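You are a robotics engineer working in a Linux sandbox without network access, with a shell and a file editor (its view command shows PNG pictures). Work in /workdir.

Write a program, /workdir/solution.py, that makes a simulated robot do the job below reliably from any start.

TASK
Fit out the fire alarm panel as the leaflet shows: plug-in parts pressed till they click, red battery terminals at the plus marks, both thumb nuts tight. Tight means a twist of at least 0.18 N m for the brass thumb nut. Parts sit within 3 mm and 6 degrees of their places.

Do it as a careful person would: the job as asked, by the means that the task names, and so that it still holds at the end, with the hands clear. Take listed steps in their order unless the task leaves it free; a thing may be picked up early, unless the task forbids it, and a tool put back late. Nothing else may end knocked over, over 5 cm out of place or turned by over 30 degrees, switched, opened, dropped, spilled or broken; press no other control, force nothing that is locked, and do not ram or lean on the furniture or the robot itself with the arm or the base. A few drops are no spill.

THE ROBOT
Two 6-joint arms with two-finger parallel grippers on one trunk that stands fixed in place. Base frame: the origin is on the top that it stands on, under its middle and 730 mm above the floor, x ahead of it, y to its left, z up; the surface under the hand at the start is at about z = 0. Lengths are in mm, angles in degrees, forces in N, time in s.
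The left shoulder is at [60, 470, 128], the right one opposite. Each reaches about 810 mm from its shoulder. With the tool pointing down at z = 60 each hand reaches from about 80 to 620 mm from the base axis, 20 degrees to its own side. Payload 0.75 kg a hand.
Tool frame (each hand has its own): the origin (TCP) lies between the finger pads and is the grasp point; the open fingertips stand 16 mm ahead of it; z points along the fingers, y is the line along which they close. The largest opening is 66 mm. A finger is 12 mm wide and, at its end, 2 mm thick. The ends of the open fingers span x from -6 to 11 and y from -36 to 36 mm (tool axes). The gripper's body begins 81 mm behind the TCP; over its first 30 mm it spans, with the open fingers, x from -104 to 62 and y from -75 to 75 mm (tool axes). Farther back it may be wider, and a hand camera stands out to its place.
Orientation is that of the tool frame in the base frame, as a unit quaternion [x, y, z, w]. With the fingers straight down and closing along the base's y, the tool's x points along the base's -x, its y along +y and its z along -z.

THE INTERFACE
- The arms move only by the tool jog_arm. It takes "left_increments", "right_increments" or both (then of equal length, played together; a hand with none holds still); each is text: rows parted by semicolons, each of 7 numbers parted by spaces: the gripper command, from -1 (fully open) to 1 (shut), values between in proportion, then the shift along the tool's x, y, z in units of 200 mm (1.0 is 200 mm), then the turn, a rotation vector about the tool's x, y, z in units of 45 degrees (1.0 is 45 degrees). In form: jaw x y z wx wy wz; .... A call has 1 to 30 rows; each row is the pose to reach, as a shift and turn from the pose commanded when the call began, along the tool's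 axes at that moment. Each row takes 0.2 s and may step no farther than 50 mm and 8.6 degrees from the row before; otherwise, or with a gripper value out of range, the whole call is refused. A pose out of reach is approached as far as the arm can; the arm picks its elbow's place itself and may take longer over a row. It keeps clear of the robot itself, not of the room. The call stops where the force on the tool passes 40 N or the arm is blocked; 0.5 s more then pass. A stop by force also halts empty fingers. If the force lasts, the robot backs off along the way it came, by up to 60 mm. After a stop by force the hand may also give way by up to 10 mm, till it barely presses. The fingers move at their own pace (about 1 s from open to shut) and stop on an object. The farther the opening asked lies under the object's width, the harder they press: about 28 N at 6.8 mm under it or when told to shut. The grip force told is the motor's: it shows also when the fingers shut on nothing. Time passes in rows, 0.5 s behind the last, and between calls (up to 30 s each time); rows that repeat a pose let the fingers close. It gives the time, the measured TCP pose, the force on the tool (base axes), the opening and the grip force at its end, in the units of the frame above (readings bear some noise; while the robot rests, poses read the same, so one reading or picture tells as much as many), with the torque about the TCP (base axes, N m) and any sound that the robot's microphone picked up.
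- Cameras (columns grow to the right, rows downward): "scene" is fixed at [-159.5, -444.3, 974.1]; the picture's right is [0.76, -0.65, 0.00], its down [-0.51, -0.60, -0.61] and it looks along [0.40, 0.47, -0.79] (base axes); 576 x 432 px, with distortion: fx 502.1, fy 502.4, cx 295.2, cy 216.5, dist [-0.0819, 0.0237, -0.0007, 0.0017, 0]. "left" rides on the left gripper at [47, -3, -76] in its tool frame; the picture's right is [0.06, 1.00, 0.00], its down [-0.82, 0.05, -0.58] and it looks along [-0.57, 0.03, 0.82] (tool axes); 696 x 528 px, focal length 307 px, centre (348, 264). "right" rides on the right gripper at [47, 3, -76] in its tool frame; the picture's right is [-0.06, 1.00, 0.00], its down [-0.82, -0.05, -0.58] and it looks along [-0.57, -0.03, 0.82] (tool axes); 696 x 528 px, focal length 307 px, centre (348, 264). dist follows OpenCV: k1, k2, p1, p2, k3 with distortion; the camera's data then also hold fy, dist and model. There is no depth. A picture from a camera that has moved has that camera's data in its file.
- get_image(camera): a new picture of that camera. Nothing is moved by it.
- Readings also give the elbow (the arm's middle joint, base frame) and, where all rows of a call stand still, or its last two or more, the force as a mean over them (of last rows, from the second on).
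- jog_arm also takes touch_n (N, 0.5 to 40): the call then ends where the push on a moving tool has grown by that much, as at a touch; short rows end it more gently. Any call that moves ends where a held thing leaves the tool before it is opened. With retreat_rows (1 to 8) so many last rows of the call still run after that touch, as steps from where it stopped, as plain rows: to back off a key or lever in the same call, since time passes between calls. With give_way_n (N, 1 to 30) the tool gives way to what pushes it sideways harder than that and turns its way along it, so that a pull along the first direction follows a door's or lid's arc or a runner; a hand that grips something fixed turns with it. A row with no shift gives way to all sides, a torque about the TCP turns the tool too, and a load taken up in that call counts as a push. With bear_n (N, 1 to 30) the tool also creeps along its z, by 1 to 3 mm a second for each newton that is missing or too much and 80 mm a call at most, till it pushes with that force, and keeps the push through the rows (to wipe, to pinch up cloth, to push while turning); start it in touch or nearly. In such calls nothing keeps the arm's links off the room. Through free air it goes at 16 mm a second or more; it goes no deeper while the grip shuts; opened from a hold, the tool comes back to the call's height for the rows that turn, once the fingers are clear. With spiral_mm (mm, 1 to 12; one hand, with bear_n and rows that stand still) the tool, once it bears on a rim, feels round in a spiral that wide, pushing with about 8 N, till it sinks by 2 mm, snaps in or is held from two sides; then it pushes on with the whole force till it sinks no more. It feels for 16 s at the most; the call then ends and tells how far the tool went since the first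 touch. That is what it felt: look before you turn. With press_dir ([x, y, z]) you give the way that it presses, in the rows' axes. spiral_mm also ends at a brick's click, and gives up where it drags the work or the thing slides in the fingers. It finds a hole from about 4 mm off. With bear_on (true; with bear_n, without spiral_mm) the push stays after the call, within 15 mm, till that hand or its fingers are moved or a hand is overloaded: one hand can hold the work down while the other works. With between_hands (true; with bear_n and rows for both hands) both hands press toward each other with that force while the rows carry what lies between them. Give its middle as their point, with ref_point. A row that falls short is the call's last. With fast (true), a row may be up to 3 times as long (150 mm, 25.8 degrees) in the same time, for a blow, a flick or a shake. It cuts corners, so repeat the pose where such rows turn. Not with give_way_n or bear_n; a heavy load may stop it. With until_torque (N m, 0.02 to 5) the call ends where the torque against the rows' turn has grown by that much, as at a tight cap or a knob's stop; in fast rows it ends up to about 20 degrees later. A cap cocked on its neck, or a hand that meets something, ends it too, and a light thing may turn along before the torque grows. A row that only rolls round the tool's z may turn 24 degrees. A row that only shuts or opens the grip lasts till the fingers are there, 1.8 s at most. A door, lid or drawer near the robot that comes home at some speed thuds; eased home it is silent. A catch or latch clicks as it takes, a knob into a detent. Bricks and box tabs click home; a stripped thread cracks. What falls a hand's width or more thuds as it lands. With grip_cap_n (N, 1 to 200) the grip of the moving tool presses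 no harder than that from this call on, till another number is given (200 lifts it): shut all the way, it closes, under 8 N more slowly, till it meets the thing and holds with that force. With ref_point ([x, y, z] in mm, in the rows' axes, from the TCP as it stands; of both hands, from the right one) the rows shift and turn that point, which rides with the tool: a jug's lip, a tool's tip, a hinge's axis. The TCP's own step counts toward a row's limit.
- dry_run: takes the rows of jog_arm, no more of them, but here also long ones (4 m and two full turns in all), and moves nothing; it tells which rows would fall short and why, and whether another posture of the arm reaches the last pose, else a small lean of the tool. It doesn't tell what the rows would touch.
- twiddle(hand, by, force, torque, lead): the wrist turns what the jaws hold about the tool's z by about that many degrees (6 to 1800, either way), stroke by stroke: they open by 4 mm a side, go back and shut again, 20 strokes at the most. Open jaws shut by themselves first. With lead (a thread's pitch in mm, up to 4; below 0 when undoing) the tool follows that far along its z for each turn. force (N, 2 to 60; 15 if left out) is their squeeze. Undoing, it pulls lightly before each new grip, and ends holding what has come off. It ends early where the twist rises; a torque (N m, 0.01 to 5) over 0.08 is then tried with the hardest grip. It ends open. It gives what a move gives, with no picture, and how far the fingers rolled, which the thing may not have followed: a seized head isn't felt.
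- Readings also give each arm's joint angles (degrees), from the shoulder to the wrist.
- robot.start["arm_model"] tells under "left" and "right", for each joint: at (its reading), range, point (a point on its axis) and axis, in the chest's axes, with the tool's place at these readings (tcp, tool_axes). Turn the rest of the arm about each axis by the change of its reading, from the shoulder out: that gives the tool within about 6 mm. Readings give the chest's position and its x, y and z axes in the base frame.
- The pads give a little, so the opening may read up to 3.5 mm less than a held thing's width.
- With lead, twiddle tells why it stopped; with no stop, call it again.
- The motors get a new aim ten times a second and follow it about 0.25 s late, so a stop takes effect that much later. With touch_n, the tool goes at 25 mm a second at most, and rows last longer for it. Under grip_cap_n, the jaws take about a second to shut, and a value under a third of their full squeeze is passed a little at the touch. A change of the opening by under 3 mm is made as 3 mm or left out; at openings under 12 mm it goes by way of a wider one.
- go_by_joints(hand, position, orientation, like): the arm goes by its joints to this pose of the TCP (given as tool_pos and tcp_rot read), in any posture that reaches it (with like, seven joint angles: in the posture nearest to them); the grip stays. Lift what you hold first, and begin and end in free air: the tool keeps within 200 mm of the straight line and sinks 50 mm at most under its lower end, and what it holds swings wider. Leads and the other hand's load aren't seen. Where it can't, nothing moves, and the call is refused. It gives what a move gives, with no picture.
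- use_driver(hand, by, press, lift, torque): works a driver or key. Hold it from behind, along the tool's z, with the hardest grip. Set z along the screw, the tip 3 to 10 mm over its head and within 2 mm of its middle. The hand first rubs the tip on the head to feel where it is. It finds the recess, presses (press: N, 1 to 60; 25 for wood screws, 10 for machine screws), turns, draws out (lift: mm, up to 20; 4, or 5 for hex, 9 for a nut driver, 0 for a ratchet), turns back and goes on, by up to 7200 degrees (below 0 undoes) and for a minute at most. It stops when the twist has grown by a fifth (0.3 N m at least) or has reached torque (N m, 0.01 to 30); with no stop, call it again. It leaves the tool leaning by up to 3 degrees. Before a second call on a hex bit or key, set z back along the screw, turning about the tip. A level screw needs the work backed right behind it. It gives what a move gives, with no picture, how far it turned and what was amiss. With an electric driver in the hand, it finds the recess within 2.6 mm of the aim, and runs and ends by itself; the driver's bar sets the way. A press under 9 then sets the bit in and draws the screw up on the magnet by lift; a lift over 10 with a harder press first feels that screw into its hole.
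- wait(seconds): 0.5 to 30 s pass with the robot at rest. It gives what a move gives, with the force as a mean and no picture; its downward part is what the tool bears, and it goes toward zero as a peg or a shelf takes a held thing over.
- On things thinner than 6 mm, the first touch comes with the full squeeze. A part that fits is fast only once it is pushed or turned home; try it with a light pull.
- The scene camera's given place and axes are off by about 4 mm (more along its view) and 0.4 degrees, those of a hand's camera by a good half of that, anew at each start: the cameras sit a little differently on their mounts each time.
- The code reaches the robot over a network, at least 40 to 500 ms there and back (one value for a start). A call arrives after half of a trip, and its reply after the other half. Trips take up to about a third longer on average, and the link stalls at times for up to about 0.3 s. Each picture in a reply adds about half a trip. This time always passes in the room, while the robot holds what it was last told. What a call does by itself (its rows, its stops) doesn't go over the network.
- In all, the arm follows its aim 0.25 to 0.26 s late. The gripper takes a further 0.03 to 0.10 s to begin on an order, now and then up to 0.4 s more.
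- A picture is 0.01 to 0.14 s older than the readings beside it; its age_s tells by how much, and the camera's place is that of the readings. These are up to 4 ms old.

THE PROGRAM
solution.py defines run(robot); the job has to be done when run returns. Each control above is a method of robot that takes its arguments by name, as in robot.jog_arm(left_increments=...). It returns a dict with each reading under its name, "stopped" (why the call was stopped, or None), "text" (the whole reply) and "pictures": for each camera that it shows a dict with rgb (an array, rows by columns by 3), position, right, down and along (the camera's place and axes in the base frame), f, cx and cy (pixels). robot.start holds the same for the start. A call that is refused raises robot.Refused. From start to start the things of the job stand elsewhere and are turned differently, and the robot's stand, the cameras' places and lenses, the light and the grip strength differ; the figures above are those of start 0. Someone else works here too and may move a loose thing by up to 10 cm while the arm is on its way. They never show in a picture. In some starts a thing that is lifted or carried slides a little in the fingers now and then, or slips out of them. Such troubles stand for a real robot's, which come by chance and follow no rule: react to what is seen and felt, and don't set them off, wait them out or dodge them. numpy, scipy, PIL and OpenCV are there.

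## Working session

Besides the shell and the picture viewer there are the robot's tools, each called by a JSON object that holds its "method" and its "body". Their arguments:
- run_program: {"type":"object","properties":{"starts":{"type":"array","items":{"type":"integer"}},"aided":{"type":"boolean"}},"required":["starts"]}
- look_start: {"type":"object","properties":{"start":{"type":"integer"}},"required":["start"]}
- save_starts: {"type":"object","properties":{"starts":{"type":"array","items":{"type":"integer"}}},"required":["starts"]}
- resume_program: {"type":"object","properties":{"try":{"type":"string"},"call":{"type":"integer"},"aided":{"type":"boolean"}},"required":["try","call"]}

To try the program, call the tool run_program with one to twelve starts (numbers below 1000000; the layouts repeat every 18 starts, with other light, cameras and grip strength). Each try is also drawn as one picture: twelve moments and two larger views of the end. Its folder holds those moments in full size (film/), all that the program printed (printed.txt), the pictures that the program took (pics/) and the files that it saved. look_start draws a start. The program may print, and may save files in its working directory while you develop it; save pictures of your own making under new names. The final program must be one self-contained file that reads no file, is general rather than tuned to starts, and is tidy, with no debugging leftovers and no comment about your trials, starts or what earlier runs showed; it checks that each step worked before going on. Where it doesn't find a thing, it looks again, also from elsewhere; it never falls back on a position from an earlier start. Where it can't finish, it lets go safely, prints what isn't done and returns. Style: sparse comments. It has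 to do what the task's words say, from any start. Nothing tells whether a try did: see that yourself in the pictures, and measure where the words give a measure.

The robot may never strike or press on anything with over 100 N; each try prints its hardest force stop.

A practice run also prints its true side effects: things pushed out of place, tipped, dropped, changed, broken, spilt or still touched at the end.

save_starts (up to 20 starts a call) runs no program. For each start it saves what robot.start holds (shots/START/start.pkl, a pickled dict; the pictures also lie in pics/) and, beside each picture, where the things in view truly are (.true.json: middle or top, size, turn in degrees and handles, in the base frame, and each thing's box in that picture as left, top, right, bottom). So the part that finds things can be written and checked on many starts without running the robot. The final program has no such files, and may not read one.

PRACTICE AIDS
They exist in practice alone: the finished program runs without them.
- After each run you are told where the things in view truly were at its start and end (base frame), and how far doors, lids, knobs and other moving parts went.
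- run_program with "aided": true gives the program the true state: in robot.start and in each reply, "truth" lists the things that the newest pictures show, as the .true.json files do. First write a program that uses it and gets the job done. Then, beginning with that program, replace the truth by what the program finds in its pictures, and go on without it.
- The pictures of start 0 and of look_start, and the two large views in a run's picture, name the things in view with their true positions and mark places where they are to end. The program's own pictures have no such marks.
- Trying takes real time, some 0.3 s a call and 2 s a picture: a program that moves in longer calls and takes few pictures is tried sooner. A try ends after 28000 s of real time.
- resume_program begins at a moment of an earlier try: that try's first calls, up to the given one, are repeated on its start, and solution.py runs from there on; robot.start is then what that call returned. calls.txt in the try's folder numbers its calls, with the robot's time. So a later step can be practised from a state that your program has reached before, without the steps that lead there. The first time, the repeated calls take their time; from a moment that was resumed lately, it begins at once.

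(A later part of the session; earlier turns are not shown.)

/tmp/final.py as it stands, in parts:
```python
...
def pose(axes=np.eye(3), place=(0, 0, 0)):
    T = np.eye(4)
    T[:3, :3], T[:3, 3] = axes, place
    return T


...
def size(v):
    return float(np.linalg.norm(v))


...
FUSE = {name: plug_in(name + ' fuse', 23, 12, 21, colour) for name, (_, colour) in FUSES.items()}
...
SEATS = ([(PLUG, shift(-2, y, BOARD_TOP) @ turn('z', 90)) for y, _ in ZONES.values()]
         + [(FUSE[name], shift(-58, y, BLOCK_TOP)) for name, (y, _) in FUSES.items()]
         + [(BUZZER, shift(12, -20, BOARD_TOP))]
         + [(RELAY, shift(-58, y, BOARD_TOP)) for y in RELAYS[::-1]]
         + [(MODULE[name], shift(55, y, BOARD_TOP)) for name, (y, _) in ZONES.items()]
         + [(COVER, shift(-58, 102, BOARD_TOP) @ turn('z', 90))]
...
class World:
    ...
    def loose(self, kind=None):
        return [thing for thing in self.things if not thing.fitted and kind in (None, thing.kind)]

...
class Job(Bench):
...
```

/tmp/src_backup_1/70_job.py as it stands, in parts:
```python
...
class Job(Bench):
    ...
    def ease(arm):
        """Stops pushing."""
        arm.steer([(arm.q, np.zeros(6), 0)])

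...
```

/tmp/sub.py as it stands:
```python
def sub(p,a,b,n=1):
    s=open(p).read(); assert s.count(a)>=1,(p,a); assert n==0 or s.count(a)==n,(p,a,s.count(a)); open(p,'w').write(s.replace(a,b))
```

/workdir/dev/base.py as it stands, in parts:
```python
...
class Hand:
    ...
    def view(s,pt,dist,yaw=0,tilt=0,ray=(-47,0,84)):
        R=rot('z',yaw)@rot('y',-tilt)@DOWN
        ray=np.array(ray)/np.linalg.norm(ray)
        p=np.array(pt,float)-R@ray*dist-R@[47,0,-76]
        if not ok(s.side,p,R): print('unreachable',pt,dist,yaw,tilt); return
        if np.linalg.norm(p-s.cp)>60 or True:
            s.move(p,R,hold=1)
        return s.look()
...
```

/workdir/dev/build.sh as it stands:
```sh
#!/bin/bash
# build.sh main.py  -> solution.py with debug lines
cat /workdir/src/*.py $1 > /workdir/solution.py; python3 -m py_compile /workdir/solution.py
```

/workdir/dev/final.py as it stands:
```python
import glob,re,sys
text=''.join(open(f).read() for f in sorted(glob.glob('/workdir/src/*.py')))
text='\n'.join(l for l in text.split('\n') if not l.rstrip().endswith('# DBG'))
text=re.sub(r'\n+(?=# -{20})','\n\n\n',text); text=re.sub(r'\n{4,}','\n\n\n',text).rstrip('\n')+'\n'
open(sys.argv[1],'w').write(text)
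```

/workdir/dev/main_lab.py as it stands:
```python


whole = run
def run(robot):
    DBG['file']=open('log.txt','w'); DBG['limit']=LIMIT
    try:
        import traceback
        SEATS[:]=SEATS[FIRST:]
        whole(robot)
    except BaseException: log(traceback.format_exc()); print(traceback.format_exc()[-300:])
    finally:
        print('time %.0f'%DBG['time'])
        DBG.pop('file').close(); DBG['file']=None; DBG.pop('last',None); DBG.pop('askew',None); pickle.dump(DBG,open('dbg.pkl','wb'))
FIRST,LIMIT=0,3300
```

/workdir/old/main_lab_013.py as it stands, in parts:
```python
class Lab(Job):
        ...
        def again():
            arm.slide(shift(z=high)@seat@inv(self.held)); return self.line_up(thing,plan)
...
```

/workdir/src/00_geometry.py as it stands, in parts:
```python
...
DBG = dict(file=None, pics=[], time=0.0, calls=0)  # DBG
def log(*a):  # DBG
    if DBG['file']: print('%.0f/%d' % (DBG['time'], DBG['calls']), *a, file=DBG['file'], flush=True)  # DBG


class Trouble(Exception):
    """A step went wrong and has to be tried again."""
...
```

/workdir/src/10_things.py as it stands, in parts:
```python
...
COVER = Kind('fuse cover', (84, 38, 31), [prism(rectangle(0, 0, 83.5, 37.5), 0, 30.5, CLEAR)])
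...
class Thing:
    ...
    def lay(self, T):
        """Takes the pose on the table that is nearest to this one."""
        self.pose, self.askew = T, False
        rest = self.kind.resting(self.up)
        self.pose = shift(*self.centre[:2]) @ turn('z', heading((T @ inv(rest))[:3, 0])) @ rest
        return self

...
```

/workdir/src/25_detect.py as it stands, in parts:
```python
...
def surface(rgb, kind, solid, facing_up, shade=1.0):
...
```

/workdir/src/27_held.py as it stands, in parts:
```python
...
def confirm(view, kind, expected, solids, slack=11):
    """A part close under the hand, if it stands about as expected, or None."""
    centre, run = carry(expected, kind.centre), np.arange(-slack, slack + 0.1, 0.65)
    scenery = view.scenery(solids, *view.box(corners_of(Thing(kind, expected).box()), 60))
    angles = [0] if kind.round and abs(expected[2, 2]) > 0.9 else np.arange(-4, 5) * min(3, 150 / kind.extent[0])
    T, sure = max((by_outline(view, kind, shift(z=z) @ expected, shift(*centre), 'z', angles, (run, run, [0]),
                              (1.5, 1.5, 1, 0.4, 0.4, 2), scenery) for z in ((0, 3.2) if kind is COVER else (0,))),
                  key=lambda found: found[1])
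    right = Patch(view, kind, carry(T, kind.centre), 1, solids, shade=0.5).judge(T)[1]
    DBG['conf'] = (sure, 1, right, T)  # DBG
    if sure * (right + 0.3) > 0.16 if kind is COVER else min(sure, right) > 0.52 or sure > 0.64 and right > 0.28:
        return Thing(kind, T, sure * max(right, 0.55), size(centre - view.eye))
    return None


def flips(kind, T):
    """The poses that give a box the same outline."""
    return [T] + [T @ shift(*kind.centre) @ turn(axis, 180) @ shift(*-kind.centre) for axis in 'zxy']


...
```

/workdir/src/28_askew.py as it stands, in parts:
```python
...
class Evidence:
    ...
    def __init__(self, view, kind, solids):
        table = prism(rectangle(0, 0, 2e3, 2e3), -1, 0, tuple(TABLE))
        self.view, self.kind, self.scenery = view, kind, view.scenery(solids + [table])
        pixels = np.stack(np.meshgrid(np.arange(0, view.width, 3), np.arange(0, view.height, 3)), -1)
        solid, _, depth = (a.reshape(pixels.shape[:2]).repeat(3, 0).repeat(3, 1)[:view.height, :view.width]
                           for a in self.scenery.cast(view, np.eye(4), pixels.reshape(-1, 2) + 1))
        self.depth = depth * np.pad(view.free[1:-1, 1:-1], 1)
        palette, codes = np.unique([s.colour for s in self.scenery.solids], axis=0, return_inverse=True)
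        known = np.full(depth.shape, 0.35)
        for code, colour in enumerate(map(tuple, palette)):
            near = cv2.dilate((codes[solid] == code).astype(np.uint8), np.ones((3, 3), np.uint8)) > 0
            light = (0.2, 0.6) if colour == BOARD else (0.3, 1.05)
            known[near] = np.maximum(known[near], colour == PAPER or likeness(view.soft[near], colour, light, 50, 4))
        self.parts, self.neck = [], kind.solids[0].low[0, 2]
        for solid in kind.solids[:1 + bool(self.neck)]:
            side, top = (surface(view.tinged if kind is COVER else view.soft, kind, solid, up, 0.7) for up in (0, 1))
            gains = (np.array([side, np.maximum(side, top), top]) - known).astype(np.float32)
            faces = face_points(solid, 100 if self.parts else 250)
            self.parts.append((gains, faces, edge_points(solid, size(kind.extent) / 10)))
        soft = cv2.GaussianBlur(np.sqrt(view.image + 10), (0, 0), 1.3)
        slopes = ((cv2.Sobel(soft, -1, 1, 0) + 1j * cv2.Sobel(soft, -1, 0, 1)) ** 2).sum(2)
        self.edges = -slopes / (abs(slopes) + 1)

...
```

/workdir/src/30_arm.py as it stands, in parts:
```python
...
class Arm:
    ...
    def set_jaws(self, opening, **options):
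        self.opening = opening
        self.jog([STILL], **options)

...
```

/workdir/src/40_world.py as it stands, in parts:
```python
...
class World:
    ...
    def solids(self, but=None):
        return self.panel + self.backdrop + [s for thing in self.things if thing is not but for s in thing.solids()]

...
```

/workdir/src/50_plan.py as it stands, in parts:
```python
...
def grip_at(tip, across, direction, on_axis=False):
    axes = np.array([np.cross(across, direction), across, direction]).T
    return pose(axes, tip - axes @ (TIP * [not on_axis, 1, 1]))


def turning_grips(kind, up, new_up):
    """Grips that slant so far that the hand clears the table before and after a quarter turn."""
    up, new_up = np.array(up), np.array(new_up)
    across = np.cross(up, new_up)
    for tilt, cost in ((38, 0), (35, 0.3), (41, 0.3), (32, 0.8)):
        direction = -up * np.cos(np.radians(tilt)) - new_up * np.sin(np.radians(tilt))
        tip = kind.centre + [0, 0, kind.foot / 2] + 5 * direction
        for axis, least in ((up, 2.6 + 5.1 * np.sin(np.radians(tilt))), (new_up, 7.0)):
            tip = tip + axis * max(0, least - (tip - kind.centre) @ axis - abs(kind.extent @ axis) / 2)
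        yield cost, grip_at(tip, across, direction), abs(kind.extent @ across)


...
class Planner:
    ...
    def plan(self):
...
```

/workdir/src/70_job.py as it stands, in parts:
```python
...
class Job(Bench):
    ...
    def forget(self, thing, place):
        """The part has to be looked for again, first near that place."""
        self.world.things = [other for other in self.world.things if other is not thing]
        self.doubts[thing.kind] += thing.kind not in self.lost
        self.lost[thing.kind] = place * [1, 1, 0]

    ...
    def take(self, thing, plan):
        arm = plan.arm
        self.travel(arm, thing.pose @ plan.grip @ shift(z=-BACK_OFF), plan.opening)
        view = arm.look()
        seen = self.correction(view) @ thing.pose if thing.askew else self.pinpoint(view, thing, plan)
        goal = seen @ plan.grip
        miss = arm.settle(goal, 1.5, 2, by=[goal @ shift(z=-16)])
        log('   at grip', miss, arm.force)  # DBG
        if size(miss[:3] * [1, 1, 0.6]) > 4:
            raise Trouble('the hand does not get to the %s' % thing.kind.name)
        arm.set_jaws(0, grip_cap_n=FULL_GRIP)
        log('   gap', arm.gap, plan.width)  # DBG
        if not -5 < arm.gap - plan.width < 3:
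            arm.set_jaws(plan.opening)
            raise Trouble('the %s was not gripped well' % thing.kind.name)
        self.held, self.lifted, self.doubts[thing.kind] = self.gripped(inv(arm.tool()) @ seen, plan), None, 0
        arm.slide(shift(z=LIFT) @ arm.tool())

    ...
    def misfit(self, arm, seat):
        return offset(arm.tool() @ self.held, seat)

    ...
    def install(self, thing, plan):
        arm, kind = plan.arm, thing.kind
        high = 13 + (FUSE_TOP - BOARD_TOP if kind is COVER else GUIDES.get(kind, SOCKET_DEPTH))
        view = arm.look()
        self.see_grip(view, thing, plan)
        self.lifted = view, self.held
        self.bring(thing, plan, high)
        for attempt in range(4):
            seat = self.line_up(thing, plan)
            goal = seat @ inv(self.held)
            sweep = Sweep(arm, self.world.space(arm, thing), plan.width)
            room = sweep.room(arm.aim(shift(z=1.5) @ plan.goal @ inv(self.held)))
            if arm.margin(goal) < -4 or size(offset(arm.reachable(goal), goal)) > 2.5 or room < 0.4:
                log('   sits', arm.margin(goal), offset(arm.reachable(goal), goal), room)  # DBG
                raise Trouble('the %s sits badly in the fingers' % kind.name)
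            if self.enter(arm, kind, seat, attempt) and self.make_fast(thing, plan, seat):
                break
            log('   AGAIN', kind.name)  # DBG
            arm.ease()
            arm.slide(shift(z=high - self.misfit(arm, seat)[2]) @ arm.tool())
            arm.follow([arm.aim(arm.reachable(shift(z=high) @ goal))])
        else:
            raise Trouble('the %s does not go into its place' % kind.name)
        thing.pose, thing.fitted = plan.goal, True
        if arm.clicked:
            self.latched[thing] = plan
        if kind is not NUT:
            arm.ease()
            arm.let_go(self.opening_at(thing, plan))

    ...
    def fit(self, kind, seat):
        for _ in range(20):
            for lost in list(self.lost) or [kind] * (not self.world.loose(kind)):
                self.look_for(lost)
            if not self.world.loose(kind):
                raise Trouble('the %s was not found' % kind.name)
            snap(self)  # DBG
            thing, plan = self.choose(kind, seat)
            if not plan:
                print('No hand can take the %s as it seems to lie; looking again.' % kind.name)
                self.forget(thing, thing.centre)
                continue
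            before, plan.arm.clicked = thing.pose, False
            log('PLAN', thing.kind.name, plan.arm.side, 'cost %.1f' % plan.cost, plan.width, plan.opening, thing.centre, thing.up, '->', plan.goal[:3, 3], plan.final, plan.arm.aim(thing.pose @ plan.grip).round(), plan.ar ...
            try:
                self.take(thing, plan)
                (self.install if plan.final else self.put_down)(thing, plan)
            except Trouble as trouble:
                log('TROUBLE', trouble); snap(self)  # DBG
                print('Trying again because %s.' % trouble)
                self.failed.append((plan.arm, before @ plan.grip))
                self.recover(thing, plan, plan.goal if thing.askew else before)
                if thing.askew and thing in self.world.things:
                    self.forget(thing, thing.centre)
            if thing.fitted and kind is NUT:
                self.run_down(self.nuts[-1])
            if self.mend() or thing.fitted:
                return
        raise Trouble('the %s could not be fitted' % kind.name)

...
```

```bash
cd /workdir && sed -n 140,362p src/30_arm.py
```

```text
        down = -J[2] / STIFFNESS * HEAVY
        down -= side @ (J @ down)[[0, 1, 5]]
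        return side[:, :2], down / -(J[2] @ down)

    def anchor(self):
        """Takes the present pose, which has to be in free air, as the outcome of the standing command."""
        self.aimed, self.ordered = self.q, self.command(self.q, self.slack)

    def jog(self, rows, **options):
        jaw, start = np.clip(1 - self.opening / 33, -1, 1), self.q
        text = '; '.join(' '.join('%.5f' % v for v in (jaw, *row[:3] / 200, *row[3:] / 45)) for row in rows)
        try:
            self.read(self.robot.jog_arm(**{self.side + '_increments': text}, **options))
        except self.robot.Refused as refusal:
            raise Trouble('a move of the %s arm was refused: %s' % (self.side, refusal))
        self.ordered = self.ordered @ nudge(np.eye(4), rows[-1])
        if 'pop' in self.text:
            self.pops += [carry(self.tool(q), TIP) for q in (start, self.q)]
        if self.stopped or 'now the measured one' in self.text:
            self.aimed, self.ordered = self.q, self.forward(self.q)
        if self.q[2] < ELBOW_CRANK + 2:
            self.bend_elbow()
        if 'spiral_mm' in options: log('   TEXT', [l for l in self.text.split('\n') if not l.startswith(('left_', 'right_', 'chest', 'time', 'stops so')) and 'joints allow' not in l])  # DBG
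        if DBG['time'] > DBG.get('limit', 1e9): raise SystemExit('time limit')  # DBG
        if self.stopped and ('left the tool' in self.stopped or not {'bear_n', 'until_torque'} & set(options)):
            log('   stopped:', self.stopped)  # DBG
            raise Trouble('the %s arm was %s' % (self.side, self.stopped))

    def bend_elbow(self):
        """An elbow that gets quite straight may go on to the wrong side, and would stay there."""
        q, stopped = self.aim(self.reachable(self.tool())), self.stopped
        slack = np.clip(q - self.q, -1, 1)
        T = self.command(q, slack)
        log('   ELBOW', self.q, q)  # DBG
        try:
            self.read(self.robot.go_by_joints(hand=self.side, position=T[:3, 3].tolist(),
                                              orientation=Rotation.from_matrix(T[:3, :3]).as_quat().tolist(),
                                              like=np.insert(q, 2, 0).tolist()))
            self.aimed, self.ordered, self.slack, self.stopped = self.q, T, slack, stopped
        except self.robot.Refused as refusal:
            print('The %s elbow stays straight: %s' % (self.side, refusal))
        log('   ELBOW now', self.q, self.force)  # DBG

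    def steer(self, steps):
        """Goes through joint vectors, each with its slack and with a further turn that makes the joints push."""
        poses = [self.ordered]
        for q, slack, push in steps:
            start = poses[-1]
            change = offset(self.command(q + push, slack), start)
            count = int(max(size(change[:3]) / 48, size(change[3:]) / 8.3)) + 1
            poses += [nudge(start, change * k / count) for k in range(1, count + 1)]
        self.aimed, self.slack, _ = steps[-1]
        while len(poses) > 1:
            rows = [offset(inv(poses[0]) @ T, np.eye(4)) for T in poses[1:31]]
            rows = list(itertools.takewhile(lambda row: size(row[3:]) < 170, rows))
            self.ordered = poses[0]
            self.jog(rows)
            poses = [self.ordered] + poses[len(rows) + 1:]

    def between(self, start, goal, step):
        change = offset(self.forward(goal), self.forward(start))
        count = int(max(size(change[:3]) / step, size(change[3:]) / 6.5, np.abs(goal - start).max() / 6.5)) + 1
        return [start + (goal - start) * k / count for k in range(1, count + 1)]

    def traced(self, path):
        """Steps through these joint vectors, with the slack that each move takes up."""
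        steps = [(self.aimed, self.slack, 0)]
        for q in path:
            steps.append((q, np.clip(steps[-1][1] + (q - steps[-1][0]) / 0.08, -1, 1), 0))
        return steps[1:]

    def follow(self, stations, step=30.0):
        """Moves through joint vectors in free air."""
        legs = zip([self.aimed, *stations], stations)
        self.steer(self.traced([q for a, b in legs for q in self.between(a, b, step)]))
        self.anchor()

    def straight(self, *goals, step=12.0):
        path = []
        for start, goal in zip([self.tool(self.aimed), *goals], goals):
            change = offset(goal, start)
            count = int(max(size(change[:3]) / step, size(change[3:]) / 6)) + 1
            path += [self.aim(self.reachable(nudge(start, change * k / count))) for k in range(1, count + 1)]
        return path

    def slide(self, *goals, step=12.0):
        """Moves the tool in straight lines through these poses."""
        self.follow(self.straight(*goals, step=step))

    def settle(self, goal, within, tries=3, by=()):
        """Comes down to the pose, each time from the same side of the joints' play; returns what is left over."""
        q = self.aim(self.reachable(goal))
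        down = self.fine(q)[1]
        above = q - 3 * down - np.where(down < 0, -0.17, 0.17)
        lead = self.straight(*by, self.tool(above))[:-1]
        for _ in range(tries):
            self.follow([*lead, above, above, q])
            miss, lead = offset(self.tool(q) @ shift(*TIP), self.tool() @ shift(*TIP)), []
            log('      settle', miss)  # DBG
            if size(miss * [1, 1, 0.5, 0.5, 0.5, 1]) < within or self.force[2] > 12:
                break
        return miss

    def push(self, force):
        """Pushes straight down with about this force, and not sideways."""
        before, start = self.ordered, self.inverse(self.ordered)
        change = self.give(self.q, self.force - [0, 0, force])
        count = int(max(abs(self.force[2] - force) / 3, size(offset(self.forward(start + change), before)[:3]) / 4)) + 1
        poses = [self.forward(start + change * (k + 1) / count) for k in range(count)]
        self.jog([offset(inv(before) @ T, np.eye(4)) for T in poses])
        self.aimed, self.slack = self.q, np.zeros(6)

    def ease(self):
        self.push(0)
        self.anchor()

    def bear(self, force, rows, **options):
        """Goes down till it bears on something, and keeps bearing through the rows."""
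        self.jog(rows, bear_n=force, press_dir=[float(v) for v in -self.tool()[2, :3]], **options)
        self.aimed, self.slack, self.ordered = self.q, np.zeros(6), self.forward(self.q)

    @property
    def roll(self):
        return self.sign * self.q[5]

    def rolling(self, angle, step=23.0):
        """Rows that turn the hand about its own axis till the wrist stands at that angle."""
        count = int(abs(angle - self.roll) / step) + 1
        return [np.r_[STILL[:5], (angle - self.roll) * (k + 1) / count] for k in range(count)]

    def set_jaws(self, opening, **options):
        self.opening = opening
        self.jog([STILL], **options)

    def holds(self, width):
        return self.opening == 0 and self.gap > width - 5

    def let_go(self, opening):
        self.set_jaws(opening)
        self.slide(self.tool(self.aimed) @ shift(z=-BACK_OFF))


class Calibration:
    """Finds where the panel stands and the arms' errors from the hand cameras' views of panel and fingers."""

    ARM_SPREAD = np.r_[2, 1.5, 1.5, 4, 2, 2, [0.4] * 4, 2.5, 2.5, 4, [0.3] * 3]
    SPREAD = np.r_[60, 60, 2.5, 10, ARM_SPREAD, ARM_SPREAD]
    NOISE = np.r_[[0.45] * 3, [0.1] * 3]

    def __init__(self, arms):
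        self.arms, self.sightings, self.mounts = arms, [], {}
        self.start_at(np.zeros(3), 0)

    def start_at(self, place, yaw):
        self.guess = np.r_[place[:2], 0, yaw, np.zeros(32)]
        self.values, self.covariance = self.guess.copy(), np.diag(self.SPREAD ** 2)
        self.publish()

    def columns(self, arm):
        return np.r_[0:4, np.arange(16) + 4 + 16 * self.arms.index(arm)]

    @staticmethod
    def base(values):
        return inv(shift(*values[:3]) @ turn('z', values[3]))

    def publish(self):
        for arm in self.arms:
            arm.base, arm.errors = self.base(self.values), self.values[self.columns(arm)[4:]]

    def camera(self, arm, q, own):
        return self.base(own) @ arm.forward(q + arm.bend(q, own[4:])) @ nudge(arm.stated_mount, own[14:])

    def linearised(self, arm, q):
        own = self.values[self.columns(arm)]
        camera, J = self.camera(arm, q, own), np.zeros((6, len(self.values)))
        for column, step in zip(self.columns(arm), np.eye(len(own)) * 0.01):
            J[:, column] = offset(self.camera(arm, q, own + step), camera) / 0.01
        return camera, J

    @staticmethod
    def lever(camera):
        """Turns a twist about the camera into the same motion about the work frame's origin."""
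        L = np.eye(6)
        L[:3, 3:] = np.radians(np.cross(camera[:3, 3], np.eye(3)).T)
        return L

    def spread(self, view):
        """The covariance of the panel's apparent pose in this view."""
        camera, J = self.linearised(view.arm, view.q)
        L = self.lever(camera)
        return L @ (J @ self.covariance @ J.T + np.diag(self.NOISE ** 2)) @ L.T

    def add_panel(self, view, fit):
        camera = inv(fit.pose) @ view.camera
        L = self.lever(view.camera)
        noise = np.linalg.inv(L.T @ fit.information @ L + 1e-4 * np.eye(6)) + np.diag(self.NOISE ** 2)
        self.sightings.append([view.arm, view.q, camera, np.linalg.inv(noise), None])
        self.solve()

    def add_fingers(self, arm, place):
        self.mounts[arm] = place - arm.stated_mount[:3, 3]
        self.solve()

    def solve(self):
        for _ in range(2):
            H = np.diag(self.SPREAD ** -2.0)
            wish = H @ self.guess
            for arm, place in self.mounts.items():
                columns, weight = self.columns(arm)[14:17], np.array([0.5, 0.3, 0.5]) ** -2
                H[columns, columns] += weight
                wish[columns] += weight * place
            for sighting in self.sightings:
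                arm, q, seen, weight, linear = sighting
                if linear is None or np.abs(linear[0] - self.values).max() > 0.5:
                    camera, J = self.linearised(arm, q)
                    linear = sighting[4] = self.values, J, offset(seen, camera) + J @ self.values
                H += linear[1].T @ weight @ linear[1]
                wish += linear[1].T @ weight @ linear[2]
            self.covariance = np.linalg.inv(H)
            self.values = self.covariance @ wish
        self.publish()
```

```bash
cd /workdir && grep -n "class Trouble" -A3 src/*.py && python3 - <<'EOF'
import sys
sys.path.insert(0,'dev')
from sub import sub
sub('src/27_held.py', "    if sure * (right + 0.3) > 0.16 if kind is COVER else min(sure, right) > 0.52 or sure > 0.64 and right > 0.28:\n",
 "    if sure > 0.27 and right > 0.18 if kind is COVER else min(sure, right) > 0.52 or sure > 0.64 and right > 0.28:\n")
sub('src/70_job.py', """            arm.set_jaws(plan.opening)
            raise Trouble('the %s was not gripped well' % thing.kind.name)
""", """            arm.set_jaws(plan.opening)
            self.forget(thing, thing.centre)
            raise Trouble('the %s was not gripped well' % thing.kind.name)
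""")
sub('src/70_job.py', """            log('   AGAIN', kind.name)  # DBG
            arm.ease()
""", """            log('   AGAIN', kind.name)  # DBG
            arm.ease()
            if kind is COVER and attempt and self.misfit(arm, seat)[2] > 14:
                raise UpsideDown('the fuse cover is upside down')
""")
sub('src/70_job.py', """                if thing.askew and thing in self.world.things:
                    self.forget(thing, thing.centre)
""", """                if thing.askew and thing in self.world.things:
                    self.forget(thing, thing.centre)
                elif isinstance(trouble, UpsideDown):
                    thing.lay(flips(kind, thing.pose)[2])
""")
sub('src/50_plan.py', """        yield cost, grip_at(tip, across, direction), abs(kind.extent @ across)
""", """        if kind is COVER and across[2]:  # on its open side there is only the rim to grip
            tip = tip + up * (abs(kind.extent @ up) / 2 - 8 - (tip - kind.centre) @ up)
        yield cost, grip_at(tip, across, direction), abs(kind.extent @ across)
""")
sub('src/28_askew.py', """        for solid in kind.solids[:1 + bool(self.neck)]:
            side, top = (surface(view.tinged if kind is COVER else view.soft, kind, solid, up, 0.7) for up in (0, 1))
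""", """        rgb = view.tinged if kind is COVER else view.soft
        for solid in kind.solids[:1 + bool(self.neck)]:
            side, top = (surface(rgb, kind, solid, up, 0.7) for up in (False, True))
""")
EOF
sed -n 1,30p src/00_geometry.py
```

```text
src/00_geometry.py:18:class Trouble(Exception):
src/00_geometry.py-19-    """A step went wrong and has to be tried again."""
src/00_geometry.py-20-
src/00_geometry.py-21-
"""Fits out the fire alarm panel. Lengths in mm, angles in degrees, poses as 4x4 matrices."""
import collections
import copy
import functools
import itertools
import os, pickle  # DBG

import cv2
import numpy as np
from scipy.spatial.transform import Rotation

np.set_printoptions(suppress=True, linewidth=200, precision=2)  # DBG
DBG = dict(file=None, pics=[], time=0.0, calls=0)  # DBG
def log(*a):  # DBG
    if DBG['file']: print('%.0f/%d' % (DBG['time'], DBG['calls']), *a, file=DBG['file'], flush=True)  # DBG


class Trouble(Exception):
    """A step went wrong and has to be tried again."""


# ---------------------------------------------------------------- geometry

def pose(axes=np.eye(3), place=(0, 0, 0)):
    T = np.eye(4)
    T[:3, :3], T[:3, 3] = axes, place
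    return T


def shift(x=0.0, y=0.0, z=0.0):
```

```bash
cd /workdir && python3 - <<'EOF'
import sys
sys.path.insert(0,'dev')
from sub import sub
sub('src/00_geometry.py', '''    """A step went wrong and has to be tried again."""
''', '''    """A step went wrong and has to be tried again."""


class UpsideDown(Trouble):
    """The clear cover looks the same both ways up; only touch tells."""
''')
EOF
export OMP_NUM_THREADS=1 OPENBLAS_NUM_THREADS=1
dev/build.sh dev/main_lab.py && time python3 dev/t_smoke.py 9 2>&1 | tail -5; python3 dev/final.py /tmp/final.py && python3 dev/lint.py /tmp/final.py; awk 'length>120' /tmp/final.py | head; wc /tmp/final.py; grep -c DBG /tmp/final.py; ls; ls runs 2>/dev/null | tail -3
```

```text
thumb nut 473.79999999999995 251
Thumb nut tightened with 0.30 N m.
Thumb nut tightened with 0.30 N m.
Thumb nut tightened with 0.30 N m.
535.8 287
unused in any_edge {'steps', 'sides'}
unused in outline {'steps'}
once: ['numpy']
attrs never read: set()
undefined: set()
  2388  15042 122741 /tmp/final.py
0
__pycache__
dev
old
pics
runs
shots
solution.py
src
start0
023_start1825
023_start1826
023_start1827
real	1m25.321s
user	1m24.817s
sys	0m0.169s
```

```bash
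cd /workdir && grep -n "UpsideDown" src/*.py && cp /tmp/final.py old/final_024.py && cat > dev/main_flip.py <<'EOF'


def rig(robot):
    fit, state = Job.fit, dict(flip=True)
    def fitting(job, kind, seat):
        if kind is COVER and state['flip']:
            state['flip'] = False
            thing = job.world.loose(COVER)[0]; thing.lay(flips(COVER, thing.pose)[2]); log('FLIPPED belief')
        return fit(job, kind, seat)
    Job.fit, Job.tighten = fitting, lambda job: None


whole = run
def run(robot):
    DBG['file']=open('log.txt','w'); DBG['limit']=1500
    try:
        import traceback
        rig(robot)
        keep=[s for s in SEATS if s[0] in (COVER,) or s[0] in FUSE.values()]
        Job.open_seats=lambda job: [(k, T) for k, T in keep if all(size(t.pose[:3, 3] - T[:3, 3]) > 1 for t in (job.world.things if job.world else ()) if t.fitted)]
        whole(robot)
    except BaseException: log(traceback.format_exc()); print(traceback.format_exc()[-300:])
    finally:
        print('time %.0f'%DBG['time'])
        DBG.pop('file').close(); DBG['file']=None; DBG.pop('last',None); DBG.pop('askew',None); pickle.dump(DBG,open('dbg.pkl','wb'))
EOF
dev/build.sh dev/main_flip.py && python3 -m py_compile solution.py && echo built
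```

```text
src/00_geometry.py:22:class UpsideDown(Trouble):
src/70_job.py:278:                raise UpsideDown('the fuse cover is upside down')
src/70_job.py:416:                elif isinstance(trouble, UpsideDown):
built
```

{"method": "run_program", "body": {"starts": [1828,1829,1830,1831,1832,1833], "aided": true}}

```text
start 1828: the program ran to its end; ended at 983 s after 336 calls; force stops 0; side effects: none; picture: runs/024_start1828/film.png
truly, at the start (base frame, mm): standby battery middle [392.0, -234.0, 29.0], turned -133.0 degrees; standby battery middle [372.0, -346.0, 29.0], turned -32.0 degrees; red clamp bar middle [276.0, -305.0, 5.0], turned 59.0 degrees; red zone module middle [553.0, 209.0, 9.0], turned -34.0 degrees; green terminal plug middle [261.0, 191.0, 8.0], turned 156.0 degrees; yellow zone module middle [240.0, 248.0, 9.0], turned -173.0 degrees; green terminal plug middle [258.0, 75.0, 8.0], turned 58.0 degrees; green zone module middle [153.0, 322.0, 9.0], turned -52.0 degrees; green terminal plug middle [248.0, -89.0, 8.0], turned 98.0 degrees; blue zone module middle [442.0, 408.0, 9.0], turned 99.0 degrees; green terminal plug middle [226.0, -13.0, 8.0], turned -34.0 degrees; purple fuse middle [349.0, 316.0, 6.0], turned 140.0 degrees; orange fuse middle [490.0, 272.0, 6.0], turned 175.0 degrees; brown fuse middle [144.0, 167.0, 6.0], turned 163.0 degrees; white relay middle [97.0, 85.0, 11.0], turned -175.0 degrees; white relay middle [393.0, 251.0, 11.0], turned 89.0 degrees
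truly, at the end (base frame, mm): standby battery middle [392.0, -234.0, 29.0], turned -133.0 degrees; standby battery middle [372.0, -346.0, 29.0], turned -32.0 degrees; red clamp bar middle [276.0, -305.0, 5.0], turned 59.0 degrees; red zone module middle [553.0, 209.0, 9.0], turned -34.0 degrees; green terminal plug middle [261.0, 191.0, 8.0], turned 156.0 degrees; yellow zone module middle [240.0, 248.0, 9.0], turned -173.0 degrees; green terminal plug middle [258.0, 75.0, 8.0], turned 58.0 degrees; green zone module middle [153.0, 322.0, 9.0], turned -52.0 degrees; green terminal plug middle [248.0, -89.0, 8.0], turned 98.0 degrees; blue zone module middle [442.0, 408.0, 9.0], turned 99.0 degrees; green terminal plug middle [226.0, -13.0, 8.0], turned -34.0 degrees; purple fuse middle [332.0, 130.0, 26.0], turned 91.0 degrees; orange fuse middle [332.0, 102.0, 26.0], turned 90.0 degrees; brown fuse middle [332.0, 74.0, 26.0], turned -89.0 degrees; white relay middle [97.0, 85.0, 11.0], turned -175.0 degrees; white relay middle [393.0, 251.0, 11.0], turned 89.0 degrees
Trying again because the left arm was stopped in row 10 (left hand): the held thing left the tool; the commanded pose is now the measured one.
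Trying again because the left arm was stopped in row 7 (left hand): the held thing left the tool; the commanded pose is now the measured one.
Trying again because the fuse cover is not where it was.
Trying again because the fuse cover is not where it was.
Trying again because the fuse cover is upside down.
The panel is fitted out.
time 983

start 1829: the program ran to its end; ended at 634 s after 260 calls; force stops 0; side effects: none; picture: runs/024_start1829/film.png
truly, at the start (base frame, mm): standby battery middle [364.0, -213.0, 29.0], turned -86.0 degrees; standby battery middle [486.0, -274.0, 29.0], turned -124.0 degrees; red clamp bar middle [218.0, -252.0, 5.0], turned -2.0 degrees; red zone module middle [438.0, 290.0, 9.0], turned 19.0 degrees; green terminal plug middle [140.0, 129.0, 8.0], turned 49.0 degrees; yellow zone module middle [241.0, 199.0, 9.0], turned -83.0 degrees; green terminal plug middle [219.0, 77.0, 8.0], turned 87.0 degrees; green zone module middle [344.0, 453.0, 9.0], turned -164.0 degrees; green terminal plug middle [253.0, -21.0, 8.0], turned -141.0 degrees; blue zone module middle [325.0, 217.0, 9.0], turned -102.0 degrees; green terminal plug middle [132.0, -60.0, 8.0], turned 102.0 degrees; purple fuse middle [176.0, 78.0, 6.0], turned 100.0 degrees; orange fuse middle [462.0, 215.0, 6.0], turned 65.0 degrees; brown fuse middle [257.0, 262.0, 6.0], turned -88.0 degrees; white relay middle [586.0, 342.0, 11.0], turned 60.0 degrees; white relay middle [342.0, 339.0, 11.0], turned 105.0 degrees
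truly, at the end (base frame, mm): standby battery middle [364.0, -213.0, 29.0], turned -86.0 degrees; standby battery middle [486.0, -274.0, 29.0], turned -124.0 degrees; red clamp bar middle [218.0, -252.0, 5.0], turned -2.0 degrees; red zone module middle [438.0, 290.0, 9.0], turned 19.0 degrees; green terminal plug middle [140.0, 129.0, 8.0], turned 49.0 degrees; yellow zone module middle [241.0, 199.0, 9.0], turned -83.0 degrees; green terminal plug middle [219.0, 77.0, 8.0], turned 87.0 degrees; green zone module middle [344.0, 453.0, 9.0], turned -164.0 degrees; green terminal plug middle [253.0, -21.0, 8.0], turned -141.0 degrees; blue zone module middle [325.0, 217.0, 9.0], turned -102.0 degrees; green terminal plug middle [132.0, -60.0, 8.0], turned 102.0 degrees; purple fuse middle [332.0, 130.0, 26.0], turned 91.0 degrees; orange fuse middle [332.0, 102.0, 26.0], turned 90.0 degrees; brown fuse middle [332.0, 74.0, 26.0], turned -89.0 degrees; white relay middle [586.0, 342.0, 11.0], turned 60.0 degrees; white relay middle [342.0, 339.0, 11.0], turned 105.0 degrees
Trying again because the fuse cover is upside down.
The panel is fitted out.
time 634

start 1830: the program ran to its end; ended at 668 s after 280 calls; force stops 0; side effects: none; picture: runs/024_start1830/film.png
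truly, at the start (base frame, mm): standby battery middle [272.0, -230.0, 29.0], turned -135.0 degrees; standby battery middle [442.0, -232.0, 29.0], turned -45.0 degrees; red clamp bar middle [559.0, -315.0, 5.0], turned 31.0 degrees; red zone module middle [186.0, 282.0, 9.0], turned -50.0 degrees; green terminal plug middle [216.0, 134.0, 8.0], turned -35.0 degrees; yellow zone module middle [424.0, 255.0, 9.0], turned -66.0 degrees; green terminal plug middle [263.0, 37.0, 8.0], turned 80.0 degrees; green zone module middle [562.0, 254.0, 9.0], turned -144.0 degrees; green terminal plug middle [182.0, 80.0, 8.0], turned -33.0 degrees; blue zone module middle [512.0, 331.0, 9.0], turned 25.0 degrees; green terminal plug middle [175.0, -66.0, 8.0], turned -177.0 degrees; purple fuse middle [430.0, 352.0, 6.0], turned 135.0 degrees; orange fuse middle [162.0, -13.0, 6.0], turned 41.0 degrees; brown fuse middle [162.0, 388.0, 6.0], turned 66.0 degrees; white relay middle [282.0, 344.0, 11.0], turned 144.0 degrees; white relay middle [266.0, 213.0, 11.0], turned 126.0 degrees
truly, at the end (base frame, mm): standby battery middle [272.0, -230.0, 29.0], turned -135.0 degrees; standby battery middle [442.0, -232.0, 29.0], turned -45.0 degrees; red clamp bar middle [559.0, -315.0, 5.0], turned 31.0 degrees; red zone module middle [186.0, 282.0, 9.0], turned -50.0 degrees; green terminal plug middle [216.0, 134.0, 8.0], turned -35.0 degrees; yellow zone module middle [424.0, 255.0, 9.0], turned -66.0 degrees; green terminal plug middle [263.0, 37.0, 8.0], turned 80.0 degrees; green zone module middle [562.0, 254.0, 9.0], turned -144.0 degrees; green terminal plug middle [182.0, 80.0, 8.0], turned -33.0 degrees; blue zone module middle [512.0, 331.0, 9.0], turned 25.0 degrees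; green terminal plug middle [175.0, -66.0, 8.0], turned -177.0 degrees; purple fuse middle [332.0, 130.0, 26.0], turned -90.0 degrees; orange fuse middle [332.0, 102.0, 26.0], turned 90.0 degrees; brown fuse middle [332.0, 74.0, 26.0], turned 90.0 degrees; white relay middle [282.0, 344.0, 11.0], turned 144.0 degrees; white relay middle [266.0, 213.0, 11.0], turned 126.0 degrees
Trying again because the hand does not get to the brown fuse.
Trying again because the hand does not get to the brown fuse.
Trying again because the fuse cover is upside down.
The panel is fitted out.
time 668

start 1831: the program ran to its end; ended at 870 s after 339 calls; force stops 0; side effects: none; picture: runs/024_start1831/film.png
truly, at the start (base frame, mm): standby battery middle [397.0, -138.0, 29.0], turned 0.0 degrees; standby battery middle [333.0, -249.0, 29.0], turned 95.0 degrees; red clamp bar middle [181.0, -116.0, 5.0], turned 2.0 degrees; red zone module middle [499.0, 400.0, 9.0], turned 131.0 degrees; green terminal plug middle [296.0, 327.0, 8.0], turned 88.0 degrees; yellow zone module middle [445.0, 510.0, 9.0], turned 114.0 degrees; green terminal plug middle [190.0, 160.0, 8.0], turned -139.0 degrees; green zone module middle [449.0, 315.0, 9.0], turned -107.0 degrees; green terminal plug middle [173.0, 4.0, 8.0], turned -107.0 degrees; blue zone module middle [280.0, 469.0, 9.0], turned 119.0 degrees; green terminal plug middle [143.0, 46.0, 8.0], turned 161.0 degrees; purple fuse middle [219.0, 354.0, 6.0], turned 130.0 degrees; orange fuse middle [343.0, 287.0, 6.0], turned 101.0 degrees; brown fuse middle [592.0, 394.0, 6.0], turned -118.0 degrees; white relay middle [70.0, 218.0, 11.0], turned -155.0 degrees; white relay middle [349.0, 435.0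, 11.0], turned 53.0 degrees
truly, at the end (base frame, mm): standby battery middle [397.0, -138.0, 29.0], turned 0.0 degrees; standby battery middle [333.0, -249.0, 29.0], turned 95.0 degrees; red clamp bar middle [181.0, -116.0, 5.0], turned 2.0 degrees; red zone module middle [499.0, 400.0, 9.0], turned 131.0 degrees; green terminal plug middle [296.0, 327.0, 8.0], turned 88.0 degrees; yellow zone module middle [445.0, 510.0, 9.0], turned 114.0 degrees; green terminal plug middle [190.0, 160.0, 8.0], turned -139.0 degrees; green zone module middle [449.0, 315.0, 9.0], turned -107.0 degrees; green terminal plug middle [173.0, 4.0, 8.0], turned -107.0 degrees; blue zone module middle [280.0, 469.0, 9.0], turned 119.0 degrees; green terminal plug middle [144.0, 48.0, 8.0], turned 160.0 degrees; purple fuse middle [332.0, 230.0, 26.0], turned 90.0 degrees; orange fuse middle [332.0, 202.0, 26.0], turned -90.0 degrees; brown fuse middle [332.0, 174.0, 26.0], turned -89.0 degrees; white relay middle [70.0, 218.0, 11.0], turned -155.0 degrees; white relay middle [349.0, 435.0, 11.0], turned 53.0 degrees
Trying again because the fuse cover is upside down.
Trying again because the fuse cover is not where it was.
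Trying again because the left arm was stopped in row 8 (left hand): the held thing left the tool; the commanded pose is now the measured one.
Trying again because the fuse cover is upside down.
The panel is fitted out.
time 870

start 1832: the program ran to its end; ended at 760 s after 287 calls; force stops 0; side effects: none; picture: runs/024_start1832/film.png
truly, at the start (base frame, mm): standby battery middle [473.0, -205.0, 29.0], turned -40.0 degrees; standby battery middle [491.0, -342.0, 29.0], turned -120.0 degrees; red clamp bar middle [316.0, -273.0, 5.0], turned -57.0 degrees; red zone module middle [385.0, 251.0, 9.0], turned -94.0 degrees; green terminal plug middle [128.0, 238.0, 8.0], turned -22.0 degrees; yellow zone module middle [337.0, 328.0, 9.0], turned 105.0 degrees; green terminal plug middle [243.0, 97.0, 8.0], turned 24.0 degrees; green zone module middle [566.0, 414.0, 9.0], turned -43.0 degrees; green terminal plug middle [108.0, -11.0, 8.0], turned -87.0 degrees; blue zone module middle [490.0, 224.0, 9.0], turned -77.0 degrees; green terminal plug middle [173.0, 50.0, 8.0], turned 24.0 degrees; purple fuse middle [290.0, 429.0, 6.0], turned 173.0 degrees; orange fuse middle [147.0, 110.0, 6.0], turned 1.0 degrees; brown fuse middle [250.0, 147.0, 6.0], turned -83.0 degrees; white relay middle [81.0, 331.0, 11.0], turned 99.0 degrees; white relay middle [569.0, 265.0, 11.0], turned -4.0 degrees
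truly, at the end (base frame, mm): standby battery middle [473.0, -205.0, 29.0], turned -40.0 degrees; standby battery middle [491.0, -342.0, 29.0], turned -120.0 degrees; red clamp bar middle [316.0, -273.0, 5.0], turned -57.0 degrees; red zone module middle [385.0, 251.0, 9.0], turned -94.0 degrees; green terminal plug middle [128.0, 238.0, 8.0], turned -22.0 degrees; yellow zone module middle [337.0, 328.0, 9.0], turned 105.0 degrees; green terminal plug middle [243.0, 97.0, 8.0], turned 24.0 degrees; green zone module middle [566.0, 414.0, 9.0], turned -43.0 degrees; green terminal plug middle [108.0, -11.0, 8.0], turned -87.0 degrees; blue zone module middle [490.0, 224.0, 9.0], turned -77.0 degrees; green terminal plug middle [173.0, 50.0, 8.0], turned 24.0 degrees; purple fuse middle [332.0, 130.0, 26.0], turned -90.0 degrees; orange fuse middle [332.0, 102.0, 26.0], turned 90.0 degrees; brown fuse middle [332.0, 74.0, 26.0], turned -90.0 degrees; white relay middle [81.0, 331.0, 11.0], turned 99.0 degrees; white relay middle [569.0, 265.0, 11.0], turned -4.0 degrees
Trying again because the fuse cover is upside down.
The panel is fitted out.
time 760

start 1833: the program ran to its end; ended at 696 s after 296 calls; force stops 0; side effects: none; picture: runs/024_start1833/film.png
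truly, at the start (base frame, mm): standby battery middle [381.0, -242.0, 29.0], turned -102.0 degrees; standby battery middle [479.0, -362.0, 29.0], turned -64.0 degrees; red zone module middle [364.0, 440.0, 9.0], turned 60.0 degrees; green terminal plug middle [353.0, 214.0, 8.0], turned 113.0 degrees; yellow zone module middle [160.0, 259.0, 9.0], turned 169.0 degrees; green terminal plug middle [242.0, 162.0, 8.0], turned -22.0 degrees; green zone module middle [286.0, 282.0, 9.0], turned 141.0 degrees; green terminal plug middle [248.0, 67.0, 8.0], turned 174.0 degrees; blue zone module middle [150.0, 181.0, 9.0], turned 159.0 degrees; green terminal plug middle [236.0, -95.0, 8.0], turned 127.0 degrees; purple fuse middle [489.0, 364.0, 6.0], turned 142.0 degrees; orange fuse middle [137.0, -29.0, 6.0], turned 17.0 degrees; brown fuse middle [410.0, 318.0, 6.0], turned 54.0 degrees; white relay middle [162.0, 68.0, 11.0], turned 40.0 degrees; white relay middle [501.0, 292.0, 11.0], turned 0.0 degrees; black buzzer middle [107.0, 88.0, 11.0], turned -122.0 degrees
truly, at the end (base frame, mm): standby battery middle [381.0, -242.0, 29.0], turned -102.0 degrees; standby battery middle [479.0, -362.0, 29.0], turned -64.0 degrees; red clamp bar middle [234.0, -209.0, 5.0], turned 94.0 degrees; red zone module middle [364.0, 440.0, 9.0], turned 60.0 degrees; green terminal plug middle [353.0, 214.0, 8.0], turned 113.0 degrees; yellow zone module middle [160.0, 259.0, 9.0], turned 169.0 degrees; green terminal plug middle [242.0, 162.0, 8.0], turned -22.0 degrees; green zone module middle [286.0, 282.0, 9.0], turned 141.0 degrees; green terminal plug middle [248.0, 67.0, 8.0], turned 174.0 degrees; blue zone module middle [150.0, 181.0, 9.0], turned 159.0 degrees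; green terminal plug middle [236.0, -95.0, 8.0], turned 127.0 degrees; purple fuse middle [332.0, 130.0, 26.0], turned 90.0 degrees; orange fuse middle [332.0, 102.0, 26.0], turned 90.0 degrees; brown fuse middle [332.0, 74.0, 26.0], turned 90.0 degrees; white relay middle [162.0, 68.0, 11.0], turned 40.0 degrees; white relay middle [501.0, 292.0, 11.0], turned 0.0 degrees
Trying again because the fuse cover is upside down.
The panel is fitted out.
time 696
```

```bash
cd /workdir && grep -n -B14 -A3 "does not get to" runs/024_start1830/log.txt | cut -c1-210 | head -70
```

```text
42-105/34 survey left [-344.53  261.5   171.12] 29.6 ['brown fuse', 'red zone module']
43-105/34    way 0 1.0
44-110/35    way 0 1.0
45-114/37    new red zone module [-205.8   279.94    9.  ] (0, 1, 0) 0.94 []
46-114/37    new brown fuse [-229.25  385.99    6.  ] (0, 1, 0) 0.69 []
47-114/37 PLAN brown fuse left cost 2.3 23.0 37.0 [-229.25  385.99    6.  ] (0, 1, 0) -> [-70. 264.   0.] False [ 76.  -1. 149. -25.  67. -17.] [  12.   26.  113.   45.   79. -140.]
48-114/37    way 0 1.0
49-127/38    TEXT ["left hand out of reach, approached as far as the arm can: row 8 (row 8: the arm would meet the robot's body; short by 7.0 mm and 2.0 degrees)"]
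50-127/39    hover 16 0.75 [ 0.24 -0.94  1.21 -0.22  0.03 -0.17]
51-132/40    TEXT ["left hand out of reach, approached as far as the arm can: row 3 (row 3: the arm would meet the robot's body; short by 8.0 mm and 0.0 degrees)"]
52-132/40       settle [  6.26  14.94 -17.91   0.45   0.01  -0.36]
53-133/41    TEXT ["left hand out of reach, approached as far as the arm can: row 1 (row 1: the arm would meet the robot's body; short by 20.0 mm and 1.0 degrees)"]
54-133/41       settle [  6.28  14.74 -17.84   0.42  -0.    -0.26]
55-133/41    at grip [  6.28  14.74 -17.84   0.42  -0.    -0.26] [-0.4 -0.3  1.3]
56:133/41 TROUBLE the hand does not get to the brown fuse
57-134/42 PLAN brown fuse left cost 5.3 23.0 37.0 [-229.03  385.06    6.  ] (0, 1, 0) -> [-70. 264.   0.] False [ 76.  -1. 149. -25.  67. -17.] [  12.   26.  113.   45.   79. -140.]
58-134/42    way 0 1.0
59-136/44    hover 17 0.78 [-0.07 -0.17  1.02 -0.31  0.14 -0.23]
60-140/45    TEXT ["left hand out of reach, approached as far as the arm can: row 3 (row 3: the arm would meet the robot's body; short by 11.0 mm and 0.0 degrees)"]
61-140/45       settle [  6.32  14.61 -21.01  -0.34   0.32  -0.57]
62-141/46    TEXT ["left hand out of reach, approached as far as the arm can: row 1 (row 1: the arm would meet the robot's body; short by 22.0 mm and 1.0 degrees)"]
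63-141/46       settle [  6.42  14.13 -20.9   -0.4    0.3   -0.52]
64-141/46    at grip [  6.42  14.13 -20.9   -0.4    0.3   -0.52] [ 0.01 -1.4   1.8 ]
65:141/46 TROUBLE the hand does not get to the brown fuse
66-143/47 PLAN brown fuse left cost 5.0 21.0 35.0 [-229.14  384.91    6.  ] (0, 1, 0) -> [-173.59  423.87    6.  ] False [ 34.  -9. 148.   3.  62.  11.] [  8.  -4. 143.  10.  61.  24.]
67-143/47    way 0 1.0
68-149/49    hover 18 0.73 [1.26 2.19 1.8  0.04 0.   0.2 ]
```

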